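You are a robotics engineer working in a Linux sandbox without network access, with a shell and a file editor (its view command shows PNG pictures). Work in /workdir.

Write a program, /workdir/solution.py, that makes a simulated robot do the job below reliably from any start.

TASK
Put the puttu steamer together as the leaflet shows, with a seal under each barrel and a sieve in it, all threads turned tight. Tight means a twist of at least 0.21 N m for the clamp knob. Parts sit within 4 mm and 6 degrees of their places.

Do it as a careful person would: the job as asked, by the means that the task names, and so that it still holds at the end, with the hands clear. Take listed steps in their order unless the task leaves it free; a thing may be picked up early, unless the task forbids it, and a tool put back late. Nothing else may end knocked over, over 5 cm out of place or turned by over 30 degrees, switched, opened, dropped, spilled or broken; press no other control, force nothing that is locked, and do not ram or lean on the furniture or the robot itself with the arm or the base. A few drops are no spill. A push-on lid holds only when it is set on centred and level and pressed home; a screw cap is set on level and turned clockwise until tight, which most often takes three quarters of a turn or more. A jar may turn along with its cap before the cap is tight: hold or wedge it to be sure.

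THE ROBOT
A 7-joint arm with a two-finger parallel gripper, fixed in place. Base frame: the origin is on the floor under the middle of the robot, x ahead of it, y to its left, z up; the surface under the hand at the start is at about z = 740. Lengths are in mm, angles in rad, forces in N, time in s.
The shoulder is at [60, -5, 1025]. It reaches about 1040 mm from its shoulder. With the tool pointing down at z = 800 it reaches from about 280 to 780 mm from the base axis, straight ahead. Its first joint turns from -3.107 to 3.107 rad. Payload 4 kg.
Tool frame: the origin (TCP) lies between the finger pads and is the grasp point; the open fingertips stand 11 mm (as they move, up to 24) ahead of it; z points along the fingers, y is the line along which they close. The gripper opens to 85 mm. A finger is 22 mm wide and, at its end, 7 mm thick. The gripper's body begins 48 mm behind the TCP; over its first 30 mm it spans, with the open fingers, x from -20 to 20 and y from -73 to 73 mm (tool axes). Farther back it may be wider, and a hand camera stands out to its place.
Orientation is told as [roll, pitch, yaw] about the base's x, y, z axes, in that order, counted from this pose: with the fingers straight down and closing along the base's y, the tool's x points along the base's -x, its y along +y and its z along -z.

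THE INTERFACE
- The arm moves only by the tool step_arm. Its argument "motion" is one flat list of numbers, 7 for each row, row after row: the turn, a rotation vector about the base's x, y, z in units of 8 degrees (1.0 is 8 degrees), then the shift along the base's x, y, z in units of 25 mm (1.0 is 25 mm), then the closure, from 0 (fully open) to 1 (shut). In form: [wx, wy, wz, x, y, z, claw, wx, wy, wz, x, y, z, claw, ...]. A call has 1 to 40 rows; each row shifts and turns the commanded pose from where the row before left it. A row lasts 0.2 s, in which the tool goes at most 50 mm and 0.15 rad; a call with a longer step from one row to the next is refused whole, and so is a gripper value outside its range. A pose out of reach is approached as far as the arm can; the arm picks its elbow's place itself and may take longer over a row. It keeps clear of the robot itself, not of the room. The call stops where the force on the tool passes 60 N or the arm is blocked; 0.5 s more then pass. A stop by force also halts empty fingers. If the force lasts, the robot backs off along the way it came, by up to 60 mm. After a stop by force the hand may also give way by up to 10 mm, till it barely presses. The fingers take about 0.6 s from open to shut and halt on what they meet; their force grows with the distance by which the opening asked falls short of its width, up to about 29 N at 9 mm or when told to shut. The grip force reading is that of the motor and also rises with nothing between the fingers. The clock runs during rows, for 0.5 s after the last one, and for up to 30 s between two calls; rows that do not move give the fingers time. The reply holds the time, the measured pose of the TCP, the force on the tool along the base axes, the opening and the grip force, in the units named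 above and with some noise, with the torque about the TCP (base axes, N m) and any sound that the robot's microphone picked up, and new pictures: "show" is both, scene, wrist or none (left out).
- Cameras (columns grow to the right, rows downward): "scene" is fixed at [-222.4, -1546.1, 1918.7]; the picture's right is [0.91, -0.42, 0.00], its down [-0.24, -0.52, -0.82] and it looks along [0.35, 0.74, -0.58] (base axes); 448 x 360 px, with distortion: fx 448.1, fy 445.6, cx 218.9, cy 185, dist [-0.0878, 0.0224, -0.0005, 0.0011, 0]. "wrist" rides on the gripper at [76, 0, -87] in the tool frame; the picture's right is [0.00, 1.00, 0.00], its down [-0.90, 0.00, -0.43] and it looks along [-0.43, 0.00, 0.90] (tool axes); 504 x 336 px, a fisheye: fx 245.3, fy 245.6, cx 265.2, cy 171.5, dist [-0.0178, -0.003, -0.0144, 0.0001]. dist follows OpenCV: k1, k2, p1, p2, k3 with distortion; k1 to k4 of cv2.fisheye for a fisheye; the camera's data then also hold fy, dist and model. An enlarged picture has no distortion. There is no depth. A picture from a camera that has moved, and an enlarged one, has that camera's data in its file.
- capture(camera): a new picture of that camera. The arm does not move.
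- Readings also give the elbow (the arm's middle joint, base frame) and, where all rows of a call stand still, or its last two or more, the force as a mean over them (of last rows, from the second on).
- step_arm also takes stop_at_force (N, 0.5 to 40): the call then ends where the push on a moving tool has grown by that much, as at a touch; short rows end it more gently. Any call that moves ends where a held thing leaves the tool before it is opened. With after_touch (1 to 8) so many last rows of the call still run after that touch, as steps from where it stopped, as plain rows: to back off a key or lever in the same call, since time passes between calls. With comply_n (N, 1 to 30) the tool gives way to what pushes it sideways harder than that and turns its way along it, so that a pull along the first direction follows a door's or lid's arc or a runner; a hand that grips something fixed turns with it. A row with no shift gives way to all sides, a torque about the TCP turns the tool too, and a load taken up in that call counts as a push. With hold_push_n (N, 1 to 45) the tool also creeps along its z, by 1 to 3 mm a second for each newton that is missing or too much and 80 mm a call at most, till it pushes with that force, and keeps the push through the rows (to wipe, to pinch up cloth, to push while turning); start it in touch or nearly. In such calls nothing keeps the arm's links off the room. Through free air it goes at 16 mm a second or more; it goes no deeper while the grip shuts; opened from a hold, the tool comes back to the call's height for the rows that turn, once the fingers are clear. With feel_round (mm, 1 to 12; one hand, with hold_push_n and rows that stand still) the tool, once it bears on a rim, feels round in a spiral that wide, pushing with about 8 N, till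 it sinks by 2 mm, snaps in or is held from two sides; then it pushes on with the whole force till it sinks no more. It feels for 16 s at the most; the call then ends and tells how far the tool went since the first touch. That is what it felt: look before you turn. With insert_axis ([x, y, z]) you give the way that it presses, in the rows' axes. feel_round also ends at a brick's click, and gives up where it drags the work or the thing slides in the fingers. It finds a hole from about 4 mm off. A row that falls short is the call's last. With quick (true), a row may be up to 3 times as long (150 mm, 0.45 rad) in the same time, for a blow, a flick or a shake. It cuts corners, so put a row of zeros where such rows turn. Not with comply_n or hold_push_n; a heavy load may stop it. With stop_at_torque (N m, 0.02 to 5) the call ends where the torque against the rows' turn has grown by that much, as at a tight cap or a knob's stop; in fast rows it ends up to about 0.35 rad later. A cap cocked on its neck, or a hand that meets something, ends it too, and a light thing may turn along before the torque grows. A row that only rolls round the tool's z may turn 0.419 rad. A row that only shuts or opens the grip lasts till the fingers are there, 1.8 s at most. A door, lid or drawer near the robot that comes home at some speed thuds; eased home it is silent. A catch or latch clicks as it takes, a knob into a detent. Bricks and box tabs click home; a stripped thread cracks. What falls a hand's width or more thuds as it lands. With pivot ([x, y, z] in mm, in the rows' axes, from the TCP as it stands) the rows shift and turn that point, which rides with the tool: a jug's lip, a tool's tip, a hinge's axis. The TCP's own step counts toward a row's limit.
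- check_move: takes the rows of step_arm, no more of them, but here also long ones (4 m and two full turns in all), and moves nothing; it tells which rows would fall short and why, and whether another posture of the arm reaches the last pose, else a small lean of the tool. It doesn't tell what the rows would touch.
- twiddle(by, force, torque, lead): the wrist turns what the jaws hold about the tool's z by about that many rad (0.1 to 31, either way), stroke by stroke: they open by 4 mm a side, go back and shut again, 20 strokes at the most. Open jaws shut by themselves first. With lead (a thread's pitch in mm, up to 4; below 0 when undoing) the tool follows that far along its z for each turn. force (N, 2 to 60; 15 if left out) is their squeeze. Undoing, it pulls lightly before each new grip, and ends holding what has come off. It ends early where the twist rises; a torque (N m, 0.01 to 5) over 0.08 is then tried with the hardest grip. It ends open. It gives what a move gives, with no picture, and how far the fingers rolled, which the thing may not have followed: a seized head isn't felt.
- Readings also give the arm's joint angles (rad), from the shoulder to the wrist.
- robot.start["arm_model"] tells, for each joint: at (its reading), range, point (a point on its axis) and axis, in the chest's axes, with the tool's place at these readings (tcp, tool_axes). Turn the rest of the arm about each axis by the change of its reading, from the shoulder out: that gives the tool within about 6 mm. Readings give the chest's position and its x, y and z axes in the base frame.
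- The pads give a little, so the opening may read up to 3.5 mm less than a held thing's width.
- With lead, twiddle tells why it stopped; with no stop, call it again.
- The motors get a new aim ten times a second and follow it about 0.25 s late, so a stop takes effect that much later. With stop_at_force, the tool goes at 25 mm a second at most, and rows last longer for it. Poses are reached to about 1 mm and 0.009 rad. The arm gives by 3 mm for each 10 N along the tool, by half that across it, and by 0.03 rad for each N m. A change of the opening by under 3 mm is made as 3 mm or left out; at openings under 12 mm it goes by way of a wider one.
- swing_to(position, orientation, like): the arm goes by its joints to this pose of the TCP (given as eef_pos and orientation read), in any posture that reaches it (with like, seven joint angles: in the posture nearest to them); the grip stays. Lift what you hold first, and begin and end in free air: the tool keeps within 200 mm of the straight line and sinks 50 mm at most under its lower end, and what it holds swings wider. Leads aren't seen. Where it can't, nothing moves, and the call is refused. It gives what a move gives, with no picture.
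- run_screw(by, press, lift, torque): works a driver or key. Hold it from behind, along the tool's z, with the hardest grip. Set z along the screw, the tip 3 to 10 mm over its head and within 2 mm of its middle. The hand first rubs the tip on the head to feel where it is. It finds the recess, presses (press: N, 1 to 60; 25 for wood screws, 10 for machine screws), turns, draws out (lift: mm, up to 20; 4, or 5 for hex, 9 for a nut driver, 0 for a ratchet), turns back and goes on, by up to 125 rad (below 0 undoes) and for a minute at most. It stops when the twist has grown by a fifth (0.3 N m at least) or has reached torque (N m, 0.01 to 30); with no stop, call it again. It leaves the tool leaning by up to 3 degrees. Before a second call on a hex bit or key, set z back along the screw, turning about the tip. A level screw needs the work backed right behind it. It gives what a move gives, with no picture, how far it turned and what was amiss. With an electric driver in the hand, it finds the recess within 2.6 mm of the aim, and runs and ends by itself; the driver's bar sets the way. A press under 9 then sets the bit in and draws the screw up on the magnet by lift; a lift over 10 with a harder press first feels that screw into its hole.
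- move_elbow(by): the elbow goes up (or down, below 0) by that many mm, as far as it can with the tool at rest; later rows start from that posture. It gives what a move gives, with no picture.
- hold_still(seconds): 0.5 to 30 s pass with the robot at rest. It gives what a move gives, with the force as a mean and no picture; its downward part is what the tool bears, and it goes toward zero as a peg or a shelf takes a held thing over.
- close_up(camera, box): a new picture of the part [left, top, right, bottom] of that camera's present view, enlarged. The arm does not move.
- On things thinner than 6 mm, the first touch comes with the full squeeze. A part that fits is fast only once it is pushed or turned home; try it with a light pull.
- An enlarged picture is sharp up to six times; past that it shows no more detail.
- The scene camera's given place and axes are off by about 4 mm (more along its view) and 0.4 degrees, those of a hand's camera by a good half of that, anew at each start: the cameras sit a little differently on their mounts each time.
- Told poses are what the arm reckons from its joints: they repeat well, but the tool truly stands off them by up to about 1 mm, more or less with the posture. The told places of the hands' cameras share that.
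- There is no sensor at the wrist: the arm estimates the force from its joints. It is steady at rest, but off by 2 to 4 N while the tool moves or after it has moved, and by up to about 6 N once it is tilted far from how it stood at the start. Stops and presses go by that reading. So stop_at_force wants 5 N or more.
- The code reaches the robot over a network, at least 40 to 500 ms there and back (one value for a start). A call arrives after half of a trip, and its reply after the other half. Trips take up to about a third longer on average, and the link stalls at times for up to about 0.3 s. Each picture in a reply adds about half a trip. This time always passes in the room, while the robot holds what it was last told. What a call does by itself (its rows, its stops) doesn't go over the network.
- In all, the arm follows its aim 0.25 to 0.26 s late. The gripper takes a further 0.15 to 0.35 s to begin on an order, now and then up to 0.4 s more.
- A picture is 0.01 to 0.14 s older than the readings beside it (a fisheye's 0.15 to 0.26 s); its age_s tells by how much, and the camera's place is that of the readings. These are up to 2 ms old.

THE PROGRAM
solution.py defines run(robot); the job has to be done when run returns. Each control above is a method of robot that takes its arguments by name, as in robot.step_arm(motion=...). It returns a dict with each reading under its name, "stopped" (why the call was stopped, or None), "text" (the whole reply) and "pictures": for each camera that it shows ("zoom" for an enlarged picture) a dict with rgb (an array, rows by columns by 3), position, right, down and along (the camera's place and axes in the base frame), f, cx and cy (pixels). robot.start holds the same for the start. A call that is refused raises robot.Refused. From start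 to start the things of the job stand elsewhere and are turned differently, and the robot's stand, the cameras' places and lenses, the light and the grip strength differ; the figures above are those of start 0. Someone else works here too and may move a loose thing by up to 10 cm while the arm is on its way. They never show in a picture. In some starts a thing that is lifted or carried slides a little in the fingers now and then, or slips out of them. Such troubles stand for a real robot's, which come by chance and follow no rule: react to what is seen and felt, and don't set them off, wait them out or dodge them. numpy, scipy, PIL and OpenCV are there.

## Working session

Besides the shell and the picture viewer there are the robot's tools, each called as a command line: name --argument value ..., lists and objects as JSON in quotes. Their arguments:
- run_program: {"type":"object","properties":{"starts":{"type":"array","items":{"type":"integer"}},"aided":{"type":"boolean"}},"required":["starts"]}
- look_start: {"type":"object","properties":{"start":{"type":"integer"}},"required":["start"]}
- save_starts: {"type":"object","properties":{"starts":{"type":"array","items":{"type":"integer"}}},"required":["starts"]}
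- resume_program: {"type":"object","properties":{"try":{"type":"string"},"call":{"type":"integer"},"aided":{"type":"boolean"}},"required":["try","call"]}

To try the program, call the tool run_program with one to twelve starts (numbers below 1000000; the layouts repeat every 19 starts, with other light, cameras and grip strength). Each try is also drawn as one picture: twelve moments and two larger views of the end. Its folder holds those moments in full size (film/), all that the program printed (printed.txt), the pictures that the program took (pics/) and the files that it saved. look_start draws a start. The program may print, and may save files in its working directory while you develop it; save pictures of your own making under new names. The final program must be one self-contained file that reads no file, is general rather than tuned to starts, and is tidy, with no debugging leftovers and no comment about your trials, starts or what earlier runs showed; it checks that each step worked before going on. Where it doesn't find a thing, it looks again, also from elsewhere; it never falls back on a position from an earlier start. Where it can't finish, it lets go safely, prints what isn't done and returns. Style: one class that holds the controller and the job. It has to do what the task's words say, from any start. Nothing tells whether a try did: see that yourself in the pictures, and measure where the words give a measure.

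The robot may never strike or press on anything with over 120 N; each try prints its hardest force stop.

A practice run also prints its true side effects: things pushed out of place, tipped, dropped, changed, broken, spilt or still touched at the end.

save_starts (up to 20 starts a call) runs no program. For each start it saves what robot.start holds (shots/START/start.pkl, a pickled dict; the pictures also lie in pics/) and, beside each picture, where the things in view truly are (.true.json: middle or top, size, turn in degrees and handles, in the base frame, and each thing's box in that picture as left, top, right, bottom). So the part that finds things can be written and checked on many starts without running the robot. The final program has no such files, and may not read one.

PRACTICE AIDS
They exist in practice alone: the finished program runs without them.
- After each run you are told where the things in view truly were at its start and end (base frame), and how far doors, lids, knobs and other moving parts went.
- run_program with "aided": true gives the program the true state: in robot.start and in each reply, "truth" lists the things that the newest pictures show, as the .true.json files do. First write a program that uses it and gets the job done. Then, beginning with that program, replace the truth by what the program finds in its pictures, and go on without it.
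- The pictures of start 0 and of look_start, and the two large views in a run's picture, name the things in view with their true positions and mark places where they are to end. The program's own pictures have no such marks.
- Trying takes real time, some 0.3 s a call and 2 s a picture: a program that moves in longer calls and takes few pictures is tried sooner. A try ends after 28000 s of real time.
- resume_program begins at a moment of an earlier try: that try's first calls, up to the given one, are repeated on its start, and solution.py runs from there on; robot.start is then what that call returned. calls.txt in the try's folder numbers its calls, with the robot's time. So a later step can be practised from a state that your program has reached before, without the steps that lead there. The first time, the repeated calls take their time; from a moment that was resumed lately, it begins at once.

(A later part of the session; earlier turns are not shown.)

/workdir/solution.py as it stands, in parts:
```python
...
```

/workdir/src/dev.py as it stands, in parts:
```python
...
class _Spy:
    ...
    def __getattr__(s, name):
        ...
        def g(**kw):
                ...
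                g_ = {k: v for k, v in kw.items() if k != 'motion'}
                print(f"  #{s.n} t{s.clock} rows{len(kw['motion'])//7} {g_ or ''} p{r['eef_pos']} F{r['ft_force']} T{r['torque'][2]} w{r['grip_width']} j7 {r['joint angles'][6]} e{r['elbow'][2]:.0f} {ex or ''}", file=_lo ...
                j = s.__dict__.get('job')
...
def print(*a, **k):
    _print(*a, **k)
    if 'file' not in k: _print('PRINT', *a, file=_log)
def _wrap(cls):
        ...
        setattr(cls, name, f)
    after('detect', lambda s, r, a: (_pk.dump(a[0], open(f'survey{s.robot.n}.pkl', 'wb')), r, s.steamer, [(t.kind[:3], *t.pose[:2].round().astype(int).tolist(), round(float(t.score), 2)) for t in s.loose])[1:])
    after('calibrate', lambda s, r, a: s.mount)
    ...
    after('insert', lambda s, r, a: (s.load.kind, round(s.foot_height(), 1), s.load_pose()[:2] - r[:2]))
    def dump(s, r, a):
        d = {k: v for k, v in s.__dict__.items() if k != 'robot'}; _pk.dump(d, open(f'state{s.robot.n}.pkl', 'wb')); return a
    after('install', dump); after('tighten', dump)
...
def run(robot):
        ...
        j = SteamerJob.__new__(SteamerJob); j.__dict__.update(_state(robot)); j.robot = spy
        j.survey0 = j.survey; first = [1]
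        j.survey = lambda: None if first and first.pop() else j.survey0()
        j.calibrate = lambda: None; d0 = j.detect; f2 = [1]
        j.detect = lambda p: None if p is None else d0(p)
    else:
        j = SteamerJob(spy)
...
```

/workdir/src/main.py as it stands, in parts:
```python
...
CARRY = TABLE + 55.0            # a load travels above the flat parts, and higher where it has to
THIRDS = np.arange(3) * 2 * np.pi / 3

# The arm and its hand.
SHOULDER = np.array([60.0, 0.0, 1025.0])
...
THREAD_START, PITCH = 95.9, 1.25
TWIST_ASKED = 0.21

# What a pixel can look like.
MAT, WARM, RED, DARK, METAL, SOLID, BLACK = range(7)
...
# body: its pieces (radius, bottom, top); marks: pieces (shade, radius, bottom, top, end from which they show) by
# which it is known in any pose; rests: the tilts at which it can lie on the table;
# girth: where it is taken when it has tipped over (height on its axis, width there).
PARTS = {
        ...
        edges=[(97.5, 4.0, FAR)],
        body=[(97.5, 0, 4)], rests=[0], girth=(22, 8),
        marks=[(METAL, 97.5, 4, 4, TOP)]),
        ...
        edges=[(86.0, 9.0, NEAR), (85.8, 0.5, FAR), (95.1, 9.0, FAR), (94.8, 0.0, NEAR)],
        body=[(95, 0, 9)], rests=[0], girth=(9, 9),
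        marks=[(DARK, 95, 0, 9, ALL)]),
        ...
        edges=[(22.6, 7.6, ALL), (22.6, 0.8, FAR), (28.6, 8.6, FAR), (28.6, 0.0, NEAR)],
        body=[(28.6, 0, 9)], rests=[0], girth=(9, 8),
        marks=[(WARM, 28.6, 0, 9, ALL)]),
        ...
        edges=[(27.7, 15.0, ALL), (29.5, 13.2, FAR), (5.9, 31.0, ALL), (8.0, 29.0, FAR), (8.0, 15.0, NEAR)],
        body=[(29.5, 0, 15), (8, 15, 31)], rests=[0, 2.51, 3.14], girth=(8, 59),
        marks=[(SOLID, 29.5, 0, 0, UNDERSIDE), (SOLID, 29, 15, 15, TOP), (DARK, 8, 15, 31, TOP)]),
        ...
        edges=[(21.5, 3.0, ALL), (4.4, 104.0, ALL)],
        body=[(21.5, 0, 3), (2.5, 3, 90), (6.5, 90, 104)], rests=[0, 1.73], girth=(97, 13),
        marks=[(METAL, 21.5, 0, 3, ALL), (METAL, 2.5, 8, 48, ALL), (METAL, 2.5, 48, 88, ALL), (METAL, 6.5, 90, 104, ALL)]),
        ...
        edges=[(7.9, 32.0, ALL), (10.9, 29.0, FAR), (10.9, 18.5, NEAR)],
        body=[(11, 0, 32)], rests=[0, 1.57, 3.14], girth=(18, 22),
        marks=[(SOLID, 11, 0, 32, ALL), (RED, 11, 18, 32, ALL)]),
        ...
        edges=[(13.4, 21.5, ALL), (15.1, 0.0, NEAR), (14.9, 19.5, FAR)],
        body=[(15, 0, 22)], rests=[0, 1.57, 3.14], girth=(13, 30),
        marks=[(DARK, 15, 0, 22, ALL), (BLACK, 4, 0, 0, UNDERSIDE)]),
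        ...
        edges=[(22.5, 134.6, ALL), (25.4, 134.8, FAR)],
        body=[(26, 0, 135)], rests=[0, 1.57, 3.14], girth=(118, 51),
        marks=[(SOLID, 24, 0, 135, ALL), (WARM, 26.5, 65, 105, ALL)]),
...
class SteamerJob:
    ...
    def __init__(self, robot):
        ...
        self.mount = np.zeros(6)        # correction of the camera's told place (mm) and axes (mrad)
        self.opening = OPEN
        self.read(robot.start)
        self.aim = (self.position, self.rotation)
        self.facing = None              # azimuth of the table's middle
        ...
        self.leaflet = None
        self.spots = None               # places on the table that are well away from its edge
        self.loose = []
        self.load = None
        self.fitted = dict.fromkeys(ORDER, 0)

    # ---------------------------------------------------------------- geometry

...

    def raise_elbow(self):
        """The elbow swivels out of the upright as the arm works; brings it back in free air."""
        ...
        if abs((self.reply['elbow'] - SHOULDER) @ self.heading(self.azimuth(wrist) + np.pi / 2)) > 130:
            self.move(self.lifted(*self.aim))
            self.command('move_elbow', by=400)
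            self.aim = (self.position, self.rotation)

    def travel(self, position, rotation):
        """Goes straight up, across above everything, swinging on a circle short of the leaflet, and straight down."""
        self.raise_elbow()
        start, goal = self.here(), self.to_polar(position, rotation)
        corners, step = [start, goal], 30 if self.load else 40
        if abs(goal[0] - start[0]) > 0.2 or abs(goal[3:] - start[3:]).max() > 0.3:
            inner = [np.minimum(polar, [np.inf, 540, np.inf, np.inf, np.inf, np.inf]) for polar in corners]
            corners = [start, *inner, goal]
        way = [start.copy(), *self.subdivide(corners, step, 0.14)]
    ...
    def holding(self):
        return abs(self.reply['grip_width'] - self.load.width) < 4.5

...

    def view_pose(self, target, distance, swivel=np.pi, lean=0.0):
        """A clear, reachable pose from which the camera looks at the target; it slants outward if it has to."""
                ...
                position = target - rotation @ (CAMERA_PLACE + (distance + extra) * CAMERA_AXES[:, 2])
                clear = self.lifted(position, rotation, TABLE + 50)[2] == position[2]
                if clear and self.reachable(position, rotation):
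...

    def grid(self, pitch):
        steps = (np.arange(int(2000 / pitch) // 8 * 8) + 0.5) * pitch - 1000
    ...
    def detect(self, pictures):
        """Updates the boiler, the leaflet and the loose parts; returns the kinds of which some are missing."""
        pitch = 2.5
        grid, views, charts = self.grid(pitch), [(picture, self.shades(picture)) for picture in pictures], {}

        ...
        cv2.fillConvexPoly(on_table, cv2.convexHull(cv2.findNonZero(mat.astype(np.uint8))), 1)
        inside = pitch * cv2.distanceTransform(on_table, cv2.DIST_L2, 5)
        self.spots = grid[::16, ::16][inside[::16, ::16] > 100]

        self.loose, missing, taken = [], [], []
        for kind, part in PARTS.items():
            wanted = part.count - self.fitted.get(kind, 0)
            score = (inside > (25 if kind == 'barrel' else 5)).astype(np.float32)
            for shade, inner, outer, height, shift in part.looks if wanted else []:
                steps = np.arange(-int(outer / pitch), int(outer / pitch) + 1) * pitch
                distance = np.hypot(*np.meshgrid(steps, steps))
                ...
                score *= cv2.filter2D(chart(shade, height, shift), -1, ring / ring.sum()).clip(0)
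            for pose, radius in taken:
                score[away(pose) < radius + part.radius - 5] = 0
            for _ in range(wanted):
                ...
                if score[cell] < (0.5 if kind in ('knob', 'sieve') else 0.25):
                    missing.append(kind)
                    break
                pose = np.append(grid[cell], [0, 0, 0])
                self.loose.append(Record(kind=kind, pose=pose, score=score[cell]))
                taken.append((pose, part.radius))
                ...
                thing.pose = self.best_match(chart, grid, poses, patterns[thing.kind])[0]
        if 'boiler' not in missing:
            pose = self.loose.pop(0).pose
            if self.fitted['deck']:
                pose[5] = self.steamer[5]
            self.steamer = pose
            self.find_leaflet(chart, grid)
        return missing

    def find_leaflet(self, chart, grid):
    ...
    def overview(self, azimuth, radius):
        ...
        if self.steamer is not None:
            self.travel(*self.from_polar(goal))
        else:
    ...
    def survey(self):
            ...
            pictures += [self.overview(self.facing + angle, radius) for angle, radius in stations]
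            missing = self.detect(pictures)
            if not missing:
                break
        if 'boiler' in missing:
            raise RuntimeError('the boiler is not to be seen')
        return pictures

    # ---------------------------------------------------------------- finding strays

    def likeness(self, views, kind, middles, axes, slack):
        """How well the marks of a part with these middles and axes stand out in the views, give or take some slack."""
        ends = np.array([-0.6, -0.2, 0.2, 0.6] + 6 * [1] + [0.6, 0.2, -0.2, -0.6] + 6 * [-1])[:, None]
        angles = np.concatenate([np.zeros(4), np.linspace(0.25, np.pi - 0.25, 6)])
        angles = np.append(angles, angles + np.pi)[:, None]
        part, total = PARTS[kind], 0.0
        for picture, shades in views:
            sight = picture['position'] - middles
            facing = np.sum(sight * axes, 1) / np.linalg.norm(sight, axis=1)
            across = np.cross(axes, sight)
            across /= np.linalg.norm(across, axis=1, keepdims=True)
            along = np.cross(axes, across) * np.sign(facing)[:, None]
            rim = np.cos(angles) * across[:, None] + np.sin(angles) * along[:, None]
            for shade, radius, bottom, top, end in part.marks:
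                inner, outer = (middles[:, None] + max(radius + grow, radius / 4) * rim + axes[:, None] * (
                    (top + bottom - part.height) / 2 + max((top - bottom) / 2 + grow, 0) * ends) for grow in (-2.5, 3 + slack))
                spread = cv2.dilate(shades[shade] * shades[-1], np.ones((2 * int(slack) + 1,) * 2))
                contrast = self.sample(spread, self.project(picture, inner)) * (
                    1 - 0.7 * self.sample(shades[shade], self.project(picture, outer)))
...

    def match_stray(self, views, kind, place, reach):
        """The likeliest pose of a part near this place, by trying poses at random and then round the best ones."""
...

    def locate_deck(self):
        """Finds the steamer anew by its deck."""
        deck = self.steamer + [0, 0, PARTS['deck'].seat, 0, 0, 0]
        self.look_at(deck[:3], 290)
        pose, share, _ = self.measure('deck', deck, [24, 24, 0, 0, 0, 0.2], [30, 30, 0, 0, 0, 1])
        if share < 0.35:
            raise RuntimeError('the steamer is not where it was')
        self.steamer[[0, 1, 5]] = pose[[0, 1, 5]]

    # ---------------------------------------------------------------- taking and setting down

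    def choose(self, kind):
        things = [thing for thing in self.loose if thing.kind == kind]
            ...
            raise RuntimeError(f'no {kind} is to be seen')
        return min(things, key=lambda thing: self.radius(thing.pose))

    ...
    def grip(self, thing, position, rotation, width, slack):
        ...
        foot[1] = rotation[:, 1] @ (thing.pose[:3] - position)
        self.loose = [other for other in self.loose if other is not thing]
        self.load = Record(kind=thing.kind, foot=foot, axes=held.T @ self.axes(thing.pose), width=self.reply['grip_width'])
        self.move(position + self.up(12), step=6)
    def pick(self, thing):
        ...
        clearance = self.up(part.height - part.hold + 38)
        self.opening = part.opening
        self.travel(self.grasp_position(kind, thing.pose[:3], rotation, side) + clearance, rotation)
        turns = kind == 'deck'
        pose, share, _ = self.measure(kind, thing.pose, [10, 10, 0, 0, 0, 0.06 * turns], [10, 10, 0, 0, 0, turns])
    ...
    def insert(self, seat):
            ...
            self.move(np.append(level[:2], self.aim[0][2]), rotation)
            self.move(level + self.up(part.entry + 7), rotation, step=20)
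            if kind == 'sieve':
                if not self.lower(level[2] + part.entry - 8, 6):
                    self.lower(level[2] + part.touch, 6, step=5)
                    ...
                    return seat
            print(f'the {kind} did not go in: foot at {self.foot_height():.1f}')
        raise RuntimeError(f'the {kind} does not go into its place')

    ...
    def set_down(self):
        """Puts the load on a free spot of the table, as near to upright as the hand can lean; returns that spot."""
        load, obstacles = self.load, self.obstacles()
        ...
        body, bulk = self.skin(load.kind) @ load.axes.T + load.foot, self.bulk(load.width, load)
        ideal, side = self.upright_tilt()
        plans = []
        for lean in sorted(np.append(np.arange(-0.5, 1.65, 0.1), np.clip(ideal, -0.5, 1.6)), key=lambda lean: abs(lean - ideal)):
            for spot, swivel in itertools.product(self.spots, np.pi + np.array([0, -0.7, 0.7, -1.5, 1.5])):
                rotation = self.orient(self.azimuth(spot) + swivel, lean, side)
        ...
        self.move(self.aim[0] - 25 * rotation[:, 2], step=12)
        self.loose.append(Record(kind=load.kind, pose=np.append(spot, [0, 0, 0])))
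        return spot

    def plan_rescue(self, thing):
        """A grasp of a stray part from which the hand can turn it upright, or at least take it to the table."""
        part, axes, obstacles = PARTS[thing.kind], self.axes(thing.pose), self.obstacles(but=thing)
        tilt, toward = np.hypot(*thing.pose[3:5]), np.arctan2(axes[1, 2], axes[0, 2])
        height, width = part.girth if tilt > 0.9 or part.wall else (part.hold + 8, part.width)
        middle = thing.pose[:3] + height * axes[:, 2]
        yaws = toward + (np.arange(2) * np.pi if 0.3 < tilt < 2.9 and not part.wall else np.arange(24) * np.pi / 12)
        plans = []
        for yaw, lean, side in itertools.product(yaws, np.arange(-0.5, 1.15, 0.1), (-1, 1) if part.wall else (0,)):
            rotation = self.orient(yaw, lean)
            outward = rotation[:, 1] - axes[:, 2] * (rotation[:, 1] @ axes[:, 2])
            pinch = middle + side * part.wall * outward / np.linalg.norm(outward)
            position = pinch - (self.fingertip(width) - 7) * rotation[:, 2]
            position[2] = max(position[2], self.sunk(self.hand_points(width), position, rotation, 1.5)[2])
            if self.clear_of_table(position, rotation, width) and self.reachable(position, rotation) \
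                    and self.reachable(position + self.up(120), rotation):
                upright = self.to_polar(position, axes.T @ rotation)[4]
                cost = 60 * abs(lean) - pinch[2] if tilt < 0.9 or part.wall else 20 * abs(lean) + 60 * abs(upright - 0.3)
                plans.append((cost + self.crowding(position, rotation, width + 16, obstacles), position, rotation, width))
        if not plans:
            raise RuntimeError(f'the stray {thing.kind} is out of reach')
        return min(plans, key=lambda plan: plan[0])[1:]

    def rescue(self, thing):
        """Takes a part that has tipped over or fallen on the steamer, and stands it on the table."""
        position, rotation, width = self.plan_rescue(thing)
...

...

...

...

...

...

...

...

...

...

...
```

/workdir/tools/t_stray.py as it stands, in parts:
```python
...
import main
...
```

```bash
cd /workdir; cat > /tmp/e10.py <<'EOF'
import sys,re; sys.path.insert(0,'/workdir/tools')
from rep import *
import rep as R
for kind,thr in dict(deck=0.25,gasket=0.2,seal=0.25,lid=0.5,sieve=0.8,knob=0.25,weight=0.5,barrel=0.4).items():
    R.S[0]=re.sub(r"('%s': Record\(.*?girth=\([^)]*\)),"%kind, r"\1, match=%s,"%thr, R.S[0], count=1, flags=re.S)
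rep("# which it is known in any pose; rests:", "# which it is known in any pose, if their likeness reaches match; rests:")
rep("""        self.spots = None               # places on the table that are well away from its edge
""","""        self.inside = None              # over the grid: how far it is to the table's edge
""")
rep("""        inside = pitch * cv2.distanceTransform(on_table, cv2.DIST_L2, 5)
        self.spots = grid[::16, ::16][inside[::16, ::16] > 100]
""","""        self.inside = CELL * cv2.distanceTransform(on_table, cv2.DIST_L2, 5)
""")
rep("(inside > (25","(self.inside > (25")
rep("""        pitch = 2.5
        grid, views, charts = self.grid(pitch), [""","""        grid, views, charts = self.grid(), [""")
rep("steps = np.arange(-int(outer / pitch), int(outer / pitch) + 1) * pitch","steps = np.arange(-int(outer / CELL), int(outer / CELL) + 1) * CELL")
rep("def grid(self, pitch):","def grid(self, pitch=CELL):")
rep("THIRDS = np.arange(3) * 2 * np.pi / 3\n","THIRDS = np.arange(3) * 2 * np.pi / 3\nCELL = 2.5                      # the pitch of the grid on which the table is charted\n")
rep("        plans = []\n        for lean in sorted(","        spots, plans = self.grid()[::16, ::16][self.inside[::16, ::16] > 100], []\n        for lean in sorted(")
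rep("itertools.product(self.spots,","itertools.product(spots,")
rep("""    # ---------------------------------------------------------------- finding strays
""","""    # ---------------------------------------------------------------- finding strays

    def suspects(self, pictures):
        \"\"\"Places on the table where the pictures show something that no known thing explains, the plainest first.\"\"\"
        ring = self.heading(np.arange(16) * np.pi / 8)
        solids = [np.vstack([[x, y, z] + (radius + 7) * ring for z in (TABLE, top + 5)]) for x, y, radius, top in self.obstacles()]
        if self.leaflet is not None:
            corners = [[depth, side, height] for depth, height in ((-12, 0), (130, 285), (295, 0)) for side in (-225, 225)]
            solids.append(corners @ self.axes(self.leaflet).T + self.leaflet[:3])
        grid, views = self.grid(), [(picture, self.shades(picture)) for picture in pictures]
        for (picture, shades), solid in itertools.product(views, solids):
            edges = np.linspace(solid[:, None], solid[None], 5).reshape(-1, 3)
            cv2.fillConvexPoly(shades[-1], cv2.convexHull(self.project(picture, edges).astype(np.int32)), 0)
        unexplained = cv2.GaussianBlur(self.chart(views, grid, SOLID, 8) * (self.inside > 12), (0, 0), 12 / CELL)
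        places = []
        while unexplained.max() > 0.06 and len(places) < 6:
            places.append(grid[np.unravel_index(unexplained.argmax(), unexplained.shape)])
            unexplained[np.linalg.norm(grid - places[-1], axis=2) < 70] = 0
        return places
""")
save()
EOF
python3 /tmp/e10.py; cat > tools/t_sus.py <<'EOF'
import sys,pickle,glob,time,numpy as np,cv2
sys.path[:0]=['/workdir/src','/workdir/tools']
import main
from main import *
from mont import mont
from t_sv import load,job
from t_stray import N
np.set_printoptions(precision=0,suppress=True,linewidth=200)
ims=[]
G=cv2.GaussianBlur
def spyG(a,k,s):
    r=G(a,k,s)
    if a.shape[0]==800: keep.append(r.copy())
    return r
main.cv2.GaussianBlur=spyG
def test(j,pics,truth,tag):
    before=j.loose; j.detect(pics)
    new=[t for t in j.loose if not any(b.kind==t.kind and np.linalg.norm(b.pose[:2]-t.pose[:2])<10 for b in before)]
    j.loose=[t for t in j.loose if not any(t is n for n in new)]
    t0=time.time(); P=j.suspects(pics); u=keep[-1]
    print(tag,f'{time.time()-t0:.1f}s new',[(t.kind,t.pose[:2]) for t in new])
    for p in P:
        c=((p[:2]-j.grid()[0,0,:2])/2.5).round().astype(int)
        t=min(truth,key=lambda t:np.hypot(*(t['centre'][:2]-p[:2]))) if truth else None
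        print('   ',p[:2],round(float(u[c[1],c[0]]),2),t and (t['name'],round(np.hypot(*(t['centre'][:2]-p[:2]))),t['tilt']))
    im=cv2.cvtColor(np.clip(np.sqrt(u)*255+30*(j.inside>0),0,255).astype(np.uint8),cv2.COLOR_GRAY2BGR)
    for t in truth:
        if t['tilt']>3: cv2.circle(im,tuple(((np.array(t['centre'][:2])-j.grid()[0,0,:2])/2.5).round().astype(int).tolist()),3,(0,0,255),-1)
    ims.append(im[:650,250:])
keep=[]
for f in sorted(glob.glob('runs/028_start*/after.pkl')):
    d=load(f); test(job(d['state']),d['pictures'],d['truth'],f)
for k,st,sv in ((9,None,None),(13,None,None),(6,None,None)):
    D=f'runs/029_start{k}'; num=lambda f:int(''.join(c for c in f.split('/')[-1] if c.isdigit()))
    st=max(glob.glob(D+'/state*.pkl'),key=num); sv=max(glob.glob(D+'/survey*.pkl'),key=num)
    test(job(load(st)),load(sv),[],D)
mont(ims,'/workdir/v/a.png',4,.8)
EOF
python3 tools/t_sus.py
```

```text
runs/028_start0/after.pkl 0.7s new [('seal', array([ 699., -484.])), ('lid', array([ 589., -629.])), ('weight', array([ 726., -289.])), ('knob', array([ 779., -614.])), ('knob', array([ 594., -229.])), ('barrel', array([644., 411.]))]
    [349. 346.] 0.97 ('puttu barrel', 10, 90)
    [ 589. -634.] 0.95 ('barrel lid', 1, 0)
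    [334. 416.] 0.89 ('puttu barrel', 62, 90)
    [ 524. -661.] 0.82 ('barrel lid', 18, 144)
    [674. 431.] 0.8 ('clamp knob', 17, 88)
    [ 596. -229.] 0.67 ('barrel sieve', 44, 54)
runs/028_start10/after.pkl 0.7s new [('lid', array([799., 451.])), ('knob', array([856., 346.])), ('knob', array([ 769., -531.]))]
    [389. 346.] 0.98 ('puttu barrel', 14, 90)
    [801. 456.] 0.95 ('barrel lid', 2, 0)
    [ 829. -514.] 0.92 ('barrel lid', 12, 144)
    [379. 416.] 0.9 ('puttu barrel', 57, 90)
    [691. 394.] 0.55 ('vent weight', 6, 89)
    [859. 349.] 0.46 ('clamp knob', 3, 180)
runs/028_start3/after.pkl 0.7s new [('seal', array([ 101., -979.])), ('lid', array([ 971., -116.])), ('weight', array([ 176., -854.])), ('knob', array([ 811., -179.])), ('knob', array([ 189., -871.]))]
    [ 456. -106.] 0.98 ('puttu barrel', 14, 90)
    [  84. -854.] 0.93 ('barrel lid', 16, 180)
    [514. -66.] 0.88 ('puttu barrel', 56, 90)
    [ 966. -121.] 0.84 ('barrel lid', 8, 0)
    [ 184. -869.] 0.71 ('vent weight', 2, 89)
    [ 104. -954.] 0.69 ('nozzle seal', 25, 180)
runs/028_start7/after.pkl 0.7s new [('lid', array([834., 456.])), ('weight', array([ 611., -484.])), ('knob', array([709., 334.])), ('knob', array([ 669., -409.]))]
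    [521. 379.] 0.98 ('puttu barrel', 20, 90)
    [ 611. -704.] 0.92 ('barrel lid', 13, 144)
    [591. 369.] 0.89 ('puttu barrel', 52, 90)
    [834. 449.] 0.79 ('barrel lid', 8, 0)
    [ 611. -484.] 0.63 ('vent weight', 6, 89)
    [711. 336.] 0.5 ('barrel lid', 172, 0)
runs/029_start9 0.7s new []
    [ 336. -444.] 0.31 None
    [ 386. -394.] 0.25 None
runs/029_start13 0.8s new []
    [ 291. -414.] 0.35 None
    [ 331. -356.] 0.29 None
runs/029_start6 0.4s new [('seal', array([451., -16.])), ('weight', array([426., -81.]))]
    [426. -86.] 0.57 None
    [464.  -1.] 0.52 None
```

View /workdir/v/a.png

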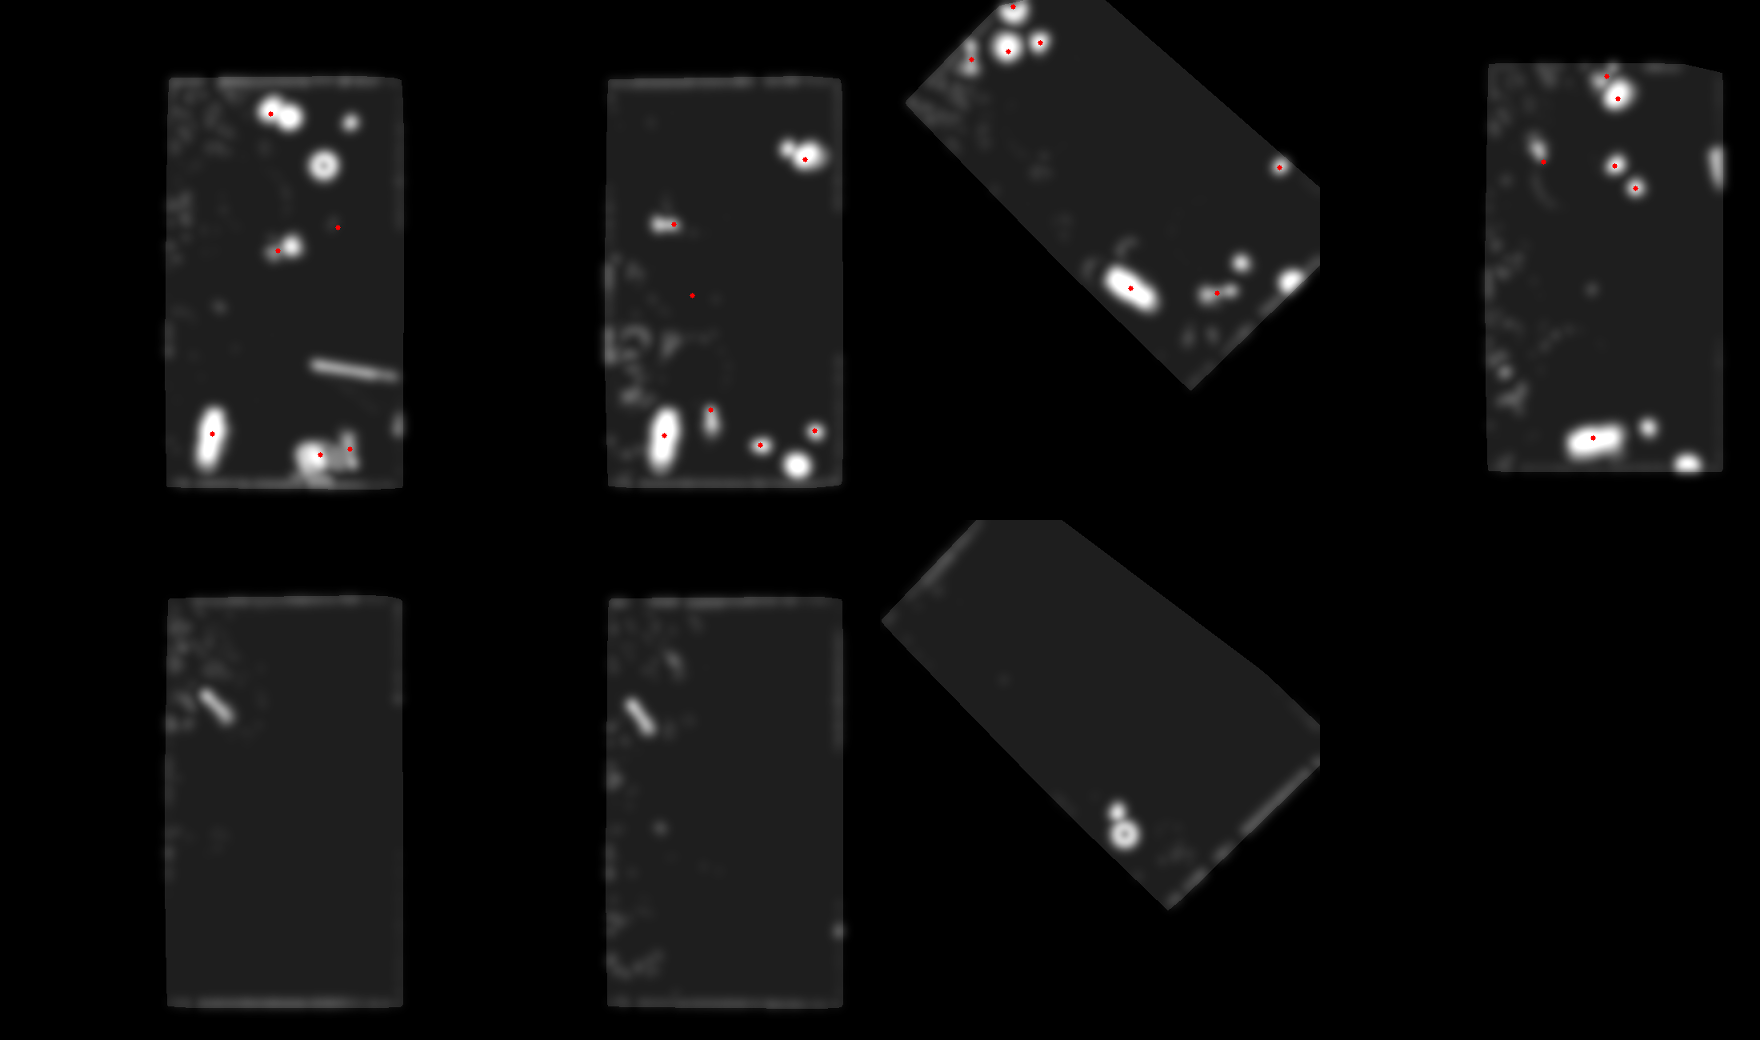

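```bash
cd /workdir; cat > /tmp/e11.py <<'EOF'
import sys,re; sys.path.insert(0,'/workdir/tools')
from rep import *
import rep as R
# girths
for old,new in (("girth=(22, 8)","girths=[(16, 8)]"),("girth=(9, 9)","girths=[(6, 9)]"),("girth=(9, 8)","girths=[(6, 8)]"),("girth=(8, 59)","girths=[(8, 59)]"),
    ("girth=(97, 13)","girths=[(97, 13), (70, 5), (35, 5)]"),("girth=(13, 30)","girths=[(12, 30)]"),("girth=(18, 22)","girths=[(16, 22)]"),("girth=(118, 51)","girths=[(118, 51), (85, 53), (35, 51)]")):
    rep(old,new)
rep("# girth: where it is taken when it has tipped over (height on its axis, width there).","# girths: where it can be taken when it has tipped over (height on its axis, width there).")
rep("TWIST_ASKED = 0.21\n","TWIST_ASKED = 0.21\nROUNDS = 8                      # how often a step is tried\n")
meth('astray','')
rep("""        self.loose = []
        self.load = None
""","""        self.pictures = []              # of the latest survey
        self.loose = []
        self.load = None
        self.offered = False            # whether the part in work has been down at its seat
""")
rep("""    def raise_elbow(self):""",'''    def withdraw(self):
        self.move(self.lifted(*self.aim))

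    def raise_elbow(self):''')
rep("""            self.move(self.lifted(*self.aim))
            self.command('move_elbow'""","""            self.withdraw()
            self.command('move_elbow'""")
rep('''    def travel(self, position, rotation):
        """Goes straight up, across above everything, swinging on a circle short of the leaflet, and straight down."""
        self.raise_elbow()
''','''    def travel(self, position, rotation, opening=None):
        """Goes straight up, across above everything, swinging on a circle short of the leaflet, and straight down.
        The fingers change to a new opening only once they are clear."""
        if opening not in (None, self.opening):
            self.withdraw()
            self.opening = opening
        self.raise_elbow()
''')
rep("""            inner = [np.minimum(polar, [np.inf, 540, np.inf, np.inf, np.inf, np.inf]) for polar in corners]
""","""            inner = [np.minimum(polar, [np.inf, 540, np.inf, np.inf, 0.5, np.inf]) for polar in corners]
""")
rep("return abs(self.reply['grip_width'] - self.load.width) < 4.5","return abs(self.reply['grip_width'] - self.load.width) < min(4.5, 0.6 * self.load.width)")
rep("def view_pose(self, target, distance, swivel=np.pi, lean=0.0):","def view_pose(self, target, distance, swivel=np.pi, lean=0.0, floor=TABLE + 50):")
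rep("self.lifted(position, rotation, TABLE + 50)[2]","self.lifted(position, rotation, floor)[2]")
meth('look_at','''
    def look_at(self, target, distance, lean=0.35):
        """Takes the camera above the target, with the fingers out of its view."""
        view = self.view_pose(target, distance, lean=lean)
        if view is None:
            raise RuntimeError('no view from above is free')
        self.travel(*view, OPEN)
''')
# detect
rep('''        """Updates the boiler, the leaflet and the loose parts; returns the kinds of which some are missing."""''','''        """Updates the table's outline, the boiler, the leaflet and the parts that stand on the table."""''')
rep("self.loose, missing, taken = [], [], []","self.loose, taken = [], []")
rep("""            for pose, radius in taken:
""","""            if kind == 'boiler' and self.steamer is not None:
                score[away(self.steamer) < 4] *= 2
            for pose, radius in taken:
""")
rep("""                    missing.append(kind)
""","")
rep("Record(kind=kind, pose=pose, score=score[cell])","Record(kind=kind, pose=pose, stray=False)")
rep("""        if 'boiler' not in missing:
            pose = self.loose.pop(0).pose
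            if self.fitted['deck']:
                pose[5] = self.steamer[5]
            self.steamer = pose
            self.find_leaflet(chart, grid)
        return missing
""",'''        if self.loose and self.loose[0].kind == 'boiler':
            pose = self.loose.pop(0).pose
            if self.fitted['deck']:
                pose[5] = self.steamer[5]
            if not self.fitted['gasket'] or np.linalg.norm(pose[:2] - self.steamer[:2]) > 5:
                self.steamer = pose
            if not self.fitted['gasket']:
                self.find_leaflet(chart, grid)

    def missing(self):
        """The kinds of which not all parts are known."""
        return [kind for kind in ORDER if self.fitted[kind] + sum(thing.kind == kind for thing in self.loose) < PARTS[kind].count]
''')
rep("self.travel(*self.from_polar(goal))","self.travel(*self.from_polar(goal), OPEN)")
rep("""        self.opening = OPEN
        pictures = []
""","""        pictures = self.pictures = []
""")
rep("""            missing = self.detect(pictures)
            if not missing:
                break
        if 'boiler' in missing:
            raise RuntimeError('the boiler is not to be seen')
        return pictures
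""","""            self.detect(pictures)
            if self.steamer is not None and not self.missing():
                break
        if self.steamer is None:
            raise RuntimeError('the boiler is not to be seen')
""")
rep("def suspects(self, pictures):","def suspects(self):")
rep("where the pictures show something that no known","where the survey shows something that no known")
rep("grid, views = self.grid(), [(picture, self.shades(picture)) for picture in pictures]\n        for (picture, shades), solid","grid, views = self.grid(), [(picture, self.shades(picture)) for picture in self.pictures]\n        for (picture, shades), solid")
rep("while unexplained.max() > 0.06 and len(places) < 6:","while unexplained.max() > 0.1 and len(places) < 5:")
add('match_stray','''
    def examine(self, place, reach):
        """Looks at a place from several sides for the parts that are missing."""
        views = []
        for swivel, lean in ((np.pi, 0), (np.pi + 2.1, 0), (np.pi - 1, -0.3), (np.pi - 2.1, 0)):
            view = self.view_pose(place + self.up(15), 240, swivel, lean, CRUISE)
            if view is not None:
                self.travel(*view, OPEN)
                picture = self.snap()
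                views.append((picture, self.shades(picture)))
        for kind in self.missing() if len(views) > 1 else []:
            part = PARTS[kind]
            pose, score = self.match_stray(views, kind, place, reach + max(part.radius, part.height / 2))
            if score > part.match:
                stray = kind == 'deck' or np.hypot(*pose[3:5]) > 0.12 or pose[2] > TABLE + 5
                self.loose.append(Record(kind=kind, pose=pose if stray else np.array([*pose[:2], TABLE, 0, 0, 0]), stray=stray))

    def take_stock(self):
        """Surveys the table. Parts that have moved may have tipped over too, so it looks for those from nearby."""
        before, first = self.loose, self.steamer is None
        self.survey()
        moved = [thing for thing in self.loose if not first and thing.kind not in ('gasket', 'deck') and not any(
            old.kind == thing.kind and not old.stray and np.linalg.norm(old.pose[:2] - thing.pose[:2]) < 9 for old in before)]
        self.forget(*moved)
        places = [(place, 25) for place in (self.suspects() if self.missing() else []) + [thing.pose[:3] for thing in moved]]
        for place, reach in places + [(self.steamer[:3] + self.up(LIP_TOP), 125)]:
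            if self.missing():
                self.examine(place, reach)

    def forget(self, *things):
        self.loose = [other for other in self.loose if not any(other is thing for thing in things)]
''')
rep("        self.loose = [other for other in self.loose if other is not thing]\n        self.load =","        self.forget(thing)\n        self.load =")
rep("            self.loose = [other for other in self.loose if other is not thing]\n","            self.forget(thing)\n")
rep("return min(things, key=lambda thing: self.radius(thing.pose))","return min(things, key=lambda thing: (not thing.stray, self.radius(thing.pose)))")
rep("""        self.opening = part.opening
        self.travel(self.grasp_position(kind, thing.pose[:3], rotation, side) + clearance, rotation)
""","""        self.travel(self.grasp_position(kind, thing.pose[:3], rotation, side) + clearance, rotation, part.opening)
""")
rep("""            self.move(level + self.up(part.entry + 7), rotation, step=20)
""","""            self.move(level + self.up(part.entry + 7), rotation, step=20)
            self.offered = True
""")
rep("            print(f'the {kind} did not go in: foot at {self.foot_height():.1f}')\n","")
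# set_down / rescue
rep("lean; returns that spot.\"\"\"","lean.\"\"\"")
rep("""        ideal, side = self.upright_tilt()
""","""        ideal, side = np.clip(self.upright_tilt(), -0.5, [1.6, 0.5])
""")
rep("np.clip(ideal, -0.5, 1.6))","ideal)")
rep("""        self.loose.append(Record(kind=load.kind, pose=np.append(spot, [0, 0, 0])))
        return spot
""","""        self.loose.append(Record(kind=load.kind, pose=np.append(spot, [0, 0, 0]), stray=True))
        self.offered = False
""")
meth('plan_rescue','''
    def plan_rescue(self, thing):
        """A grasp of a stray part from which the hand can turn it upright, or at least take it to the table."""
        part, axes, obstacles = PARTS[thing.kind], self.axes(thing.pose), self.obstacles(but=thing)
        tilt, toward = np.hypot(*thing.pose[3:5]), np.arctan2(axes[1, 2], axes[0, 2])
        girths = part.girths if tilt > 0.7 or part.wall else [(part.hold + 8, part.width)]
        yaws = toward + (np.arange(2) * np.pi if 0.2 < tilt < 2.9 and not part.wall else np.arange(24) * np.pi / 12)
        plans = []
        for (rank, (height, width)), yaw, lean, side in itertools.product(
                enumerate(girths), yaws, np.arange(-0.5, 1.15, 0.1), (-1, 1) if part.wall else (0,)):
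            rotation = self.orient(yaw, lean)
            outward = rotation[:, 1] - axes[:, 2] * (rotation[:, 1] @ axes[:, 2])
            pinch = thing.pose[:3] + height * axes[:, 2] + side * part.wall * outward / np.linalg.norm(outward)
            position = pinch - (self.fingertip(width) - 7) * rotation[:, 2]
            position[2] = max(position[2], self.sunk(self.hand_points(width), position, rotation, 1.5)[2])
            swivel = self.to_polar(position, rotation)[3]
            if abs(swivel - np.pi) < 2.7 and self.clear_of_table(position, rotation, width) \\
                    and self.reachable(position, rotation) and self.reachable(position + self.up(120), rotation):
                upright = self.to_polar(position, axes.T @ rotation)[4:]
                cost = 60 * abs(lean) - pinch[2] if part.wall else 20 * abs(lean) + 60 * np.linalg.norm(upright - [0.3, 0])
                cost += 15 * rank + 3 * abs(swivel - np.pi) + self.crowding(position, rotation, width + 16, obstacles)
                plans.append((cost, position, rotation, width))
        if not plans:
            raise RuntimeError(f'the stray {thing.kind} is out of reach')
        return min(plans, key=lambda plan: plan[0])[1:]
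''')
meth('rescue','''
    def rescue(self, thing):
        """Takes a part that has tipped over or fallen on the steamer, and stands it on the table."""
        position, rotation, width = self.plan_rescue(thing)
        self.travel(self.lifted(position, rotation, TABLE), rotation, min(width + 16, OPEN))
        self.grip(thing, position, rotation, width, 9)
        self.set_down()
''')
meth('feel_height','')
meth('press_gasket','')
meth('press_seal','''
    def press_seal(self, seat):
        """Pushes a seal down its nozzle with a fingertip on either side; says whether they meet it at its seat."""
        position = seat[:3] + self.up(PARTS['seal'].height + self.fingertip(48))
        self.travel(position + self.up(36), self.orient(self.azimuth(seat) + self.here()[3]), 48)
        self.lower(position[2] - 4, 14, step=3)
        print('SEAL', self.position[2] - position[2], file=_log)
        return abs(self.position[2] - position[2]) < 2.5
''')
meth('sits','''
    def sits(self, kind, seat):
        """Whether the camera sees a part at its seat; a knob has to be down its thread."""
        depth, play = {'gasket': (2, 2.5), 'knob': (8, 3)}.get(kind, (0, 5))
        pose, share, _ = self.measure(kind, seat, [4, 4, depth, 0, 0, 0], [3, 3, depth, 0, 0, 0])
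        return share > 0.3 and np.linalg.norm(pose[:2] - seat[:2]) < play and abs(pose[2] - seat[2]) < 4
''')
meth('confirm','''
    def confirm(self, kind, seat):
        """Checks by touch or by sight, from two sides if need be, that a part is at its seat."""
        if kind == 'seal':
            return self.press_seal(seat)
        if kind == 'deck':
            return self.locate_deck()
        for lean in (0.35, 0) if kind == 'gasket' else (0, 0.35):
            self.look_at(seat[:3] + self.up(PARTS[kind].height), 150 + 1.5 * PARTS[kind].radius, lean)
            if self.sits(kind, seat):
                return True
        return False
''')
meth('locate_deck','''
    def locate_deck(self):
        """Finds the steamer anew by its deck, and says whether that worked."""
        deck = self.steamer + [0, 0, PARTS['deck'].seat, 0, 0, 0]
        self.look_at(deck[:3], 290)
        for spans in ([24, 24, 0, 0, 0, 0.2], [8, 8, 0, 0, 0, 0.05], [0, 0, 0, 0, 0, 1.05]):
            pose, share, _ = self.measure('deck', deck, spans, [30, 30, 0, 0, 0, 1])
            if share > 0.35:
                self.steamer[[0, 1, 5]] = pose[[0, 1, 5]]
                return True
        return False
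''')
rep("""        self.locate_deck()
        knob = self.seat('knob', index) + [0, 0, 1, 0, 0, 0]
        self.opening = PARTS['knob'].width + 12
""","""        if not self.locate_deck():
            raise RuntimeError('the steamer is not where it was')
        knob = self.seat('knob', index) + [0, 0, 1, 0, 0, 0]
""")
rep("+ self.up(50), rotation)\n        knob, share","+ self.up(50), rotation, PARTS['knob'].width + 12)\n        knob, share")
rep("len(twists) < 160:","len(twists) < 500:")
meth('tighten','''
    def tighten(self):
        """Tightens the knobs in turn, and once more, since each one shifts the load on the others."""
        for _ in range(2):
            twists = [self.attempt(self.turn_tight, index) for index in range(3)]
        if min(twists) < TWIST_ASKED:
            raise RuntimeError('a knob does not get tight')
        self.tight = True
        self.locate_deck()
''')
rep("        self.fitted = dict.fromkeys(ORDER, 0)\n","        self.fitted = dict.fromkeys(ORDER, 0)\n        self.tight = False\n")
meth('install','''
    def put_on(self, kind):
        """Takes the next part of a kind and leaves it at its seat; returns that seat as measured."""
        thing = self.choose(kind)
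        self.offered = False
        if thing.stray:
            self.rescue(thing)
            raise RuntimeError(f'the {kind} had to be set upright')
        if kind in ('gasket', 'deck'):
            self.measure_boiler()
        self.pick(thing)
        seat = self.insert(self.seat(kind, self.fitted[kind]))
        if kind == 'knob':
            self.run_down(seat)
        else:
            if kind in ('barrel', 'lid'):
                self.lower(self.aim[0][2] - 8, 10, step=1)
            self.release(PARTS[kind].width + 8)
        return seat

    def install(self, kind):
        """Fits and checks one part. If the last try left it at its seat and it is nowhere else, it stays there."""
        seat = self.seat(kind, self.fitted[kind])
        self.forget(*[thing for thing in self.loose if thing.kind == kind and np.hypot(*thing.pose[3:5]) < 0.15
                      and np.all(abs(thing.pose[:3] - seat[:3]) < [5, 5, 10 if kind == 'knob' else 5])])
        if self.offered and kind in self.missing():
            if not self.confirm(kind, seat):
                print(f'the {kind} went to its place and is nowhere else, but its seat could not be confirmed')
        elif not self.confirm(kind, self.put_on(kind)):
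            raise RuntimeError(f'the {kind} does not sit right')
        self.fitted[kind] += 1
        self.offered = False

    def free_hand(self):
        """Sets down what the hand holds, loosens the fingers and draws them clear."""
        if self.load and self.holding():
            self.set_down()
        self.release(min(self.reply['grip_width'] + 8, OPEN))
        self.withdraw()
''')
meth('attempt','''
    def attempt(self, action, *arguments):
        """Does a step; after a trouble it frees the hand, finds everything anew and tries again."""
        for again in range(ROUNDS):
            try:
                if again:
                    self.free_hand()
                    if action != self.take_stock:
                        self.take_stock()
                    if self.fitted['deck']:
                        self.locate_deck()
                return action(*arguments)
            except RuntimeError as trouble:
                print(trouble)
        raise RuntimeError(f'no way on after {ROUNDS} tries')
''')
R.S[0]=R.S[0][:R.S[0].index("    def run(self):")]+'''    def assemble(self):
        self.attempt(self.take_stock)
        self.attempt(self.calibrate)
        self.detect(self.pictures)
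        for kind in ORDER:
            while self.fitted[kind] < PARTS[kind].count:
                self.attempt(self.install, kind)
            if kind == 'knob' and not self.tight:
                self.tighten()

    def run(self):
        for step in (self.assemble, self.free_hand, lambda: self.overview(self.facing, 330)):
            try:
                step()
            except RuntimeError as trouble:
                print(trouble)
        undone = [f'{part.count - self.fitted[kind]} x {kind}' for kind, part in PARTS.items()
                  if self.fitted.get(kind, part.count) < part.count] + ([] if self.tight else ['tightening the knobs'])
        print(f'not done: {", ".join(undone)}' if undone else 'the steamer is put together')


def run(robot):
    SteamerJob(robot).run()
'''
save()
# harness
p='/workdir/src/dev.py'; s=open(p).read()
s=s.replace("[(t.kind[:3], *t.pose[:2].round().astype(int).tolist(), round(float(t.score), 2)) for t in s.loose]","s.missing(), [(t.kind[:3], *t.pose[:2].round().astype(int).tolist()) for t in s.loose]")
s=s.replace("    def dump(s, r, a):","""    def ms(s, r, a):
        ax = s.axes(r[0]); mid = r[0][:3] + ax[:, 2] * PARTS[a[1]].height / 2
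        tr = [(t['centre'], t['tilt']) for t in s.robot.truth or [] if _N.get(t['name']) == a[1] and np.linalg.norm(t['centre'] - mid) < 150]
        _pk.dump(dict(views=[(0, 0, v[0], s.robot.truth or [], 0, 0) for v in a[0]], state={k: v for k, v in s.__dict__.items() if k != 'robot' and not callable(v)}, target=a[2], reach=a[3], keep=1), open(f'stray_{s.robot.n}_{a[1]}.pkl', 'wb'))
        return a[1], len(a[0]), f'score {r[1]:.2f}', mid, round(np.degrees(np.hypot(*r[0][3:5]))), tr
    after('match_stray', ms)
    after('suspects', lambda s, r, a: r)
    after('plan_rescue', lambda s, r, a: (a[0].kind, s.to_polar(r[0], r[1]), r[2]))
    after('set_down', lambda s, r, a: s.here())
    def dump(s, r, a):""")
s=s.replace("d = {k: v for k, v in s.__dict__.items() if k != 'robot'}","d = {k: v for k, v in s.__dict__.items() if k != 'robot' and not callable(v)}")
s=s.replace("""        j.survey0 = j.survey; first = [1]
        j.survey = lambda: None if first and first.pop() else j.survey0()
        j.calibrate = lambda: None; d0 = j.detect; f2 = [1]
        j.detect = lambda p: None if p is None else d0(p)
""","""        j.__dict__.setdefault('offered', False); j.tight = getattr(j, 'tight', False)
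        for t in j.loose: t.__dict__.setdefault('stray', False)
        t0 = j.take_stock; first = [1]
        j.take_stock = lambda: None if first and first.pop() else t0()
        j.calibrate = lambda: None; d0 = j.detect; j.pictures = None
        j.detect = lambda p: None if p is None else d0(p)
""")
s=s.replace(" e{r['elbow'][2]:.0f} "," e{np.round(r['elbow']).astype(int).tolist()} ")
s=s.replace("if 'file' not in k: _print('PRINT', *a, file=_log)","if 'file' not in k: _print('PRINT', *a, file=_log)")
open(p,'w').write(s)
EOF
python3 /tmp/e11.py; bash tools/mk.sh 'runs/029_start*/state*.pkl'; ls runs/029_start9/state* runs/029_start13/state* runs/029_start6/state* | tr '\n' ' '
```

```text
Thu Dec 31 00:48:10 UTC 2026
runs/029_start13/state143.pkl runs/029_start13/state193.pkl runs/029_start13/state243.pkl runs/029_start13/state543.pkl runs/029_start13/state558.pkl runs/029_start13/state575.pkl runs/029_start13/state592.pkl runs/029_start13/state609.pkl runs/029_start13/state625.pkl runs/029_start13/state641.pkl runs/029_start13/state657.pkl runs/029_start13/state710.pkl runs/029_start13/state726.pkl runs/029_start13/state75.pkl runs/029_start13/state93.pkl runs/029_start6/state144.pkl runs/029_start6/state194.pkl runs/029_start6/state244.pkl runs/029_start6/state508.pkl runs/029_start6/state75.pkl runs/029_start6/state93.pkl runs/029_start9/state125.pkl runs/029_start9/state175.pkl runs/029_start9/state225.pkl runs/029_start9/state491.pkl runs/029_start9/state506.pkl runs/029_start9/state523.pkl runs/029_start9/state57.pkl runs/029_start9/state584.pkl runs/029_start9/state601.pkl runs/029_start9/state617.pkl runs/029_start9/state633.pkl runs/029_start9/state649.pkl runs/029_start9/state665.pkl runs/029_start9/state681.pkl runs/029_start9/state75.pkl 
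```

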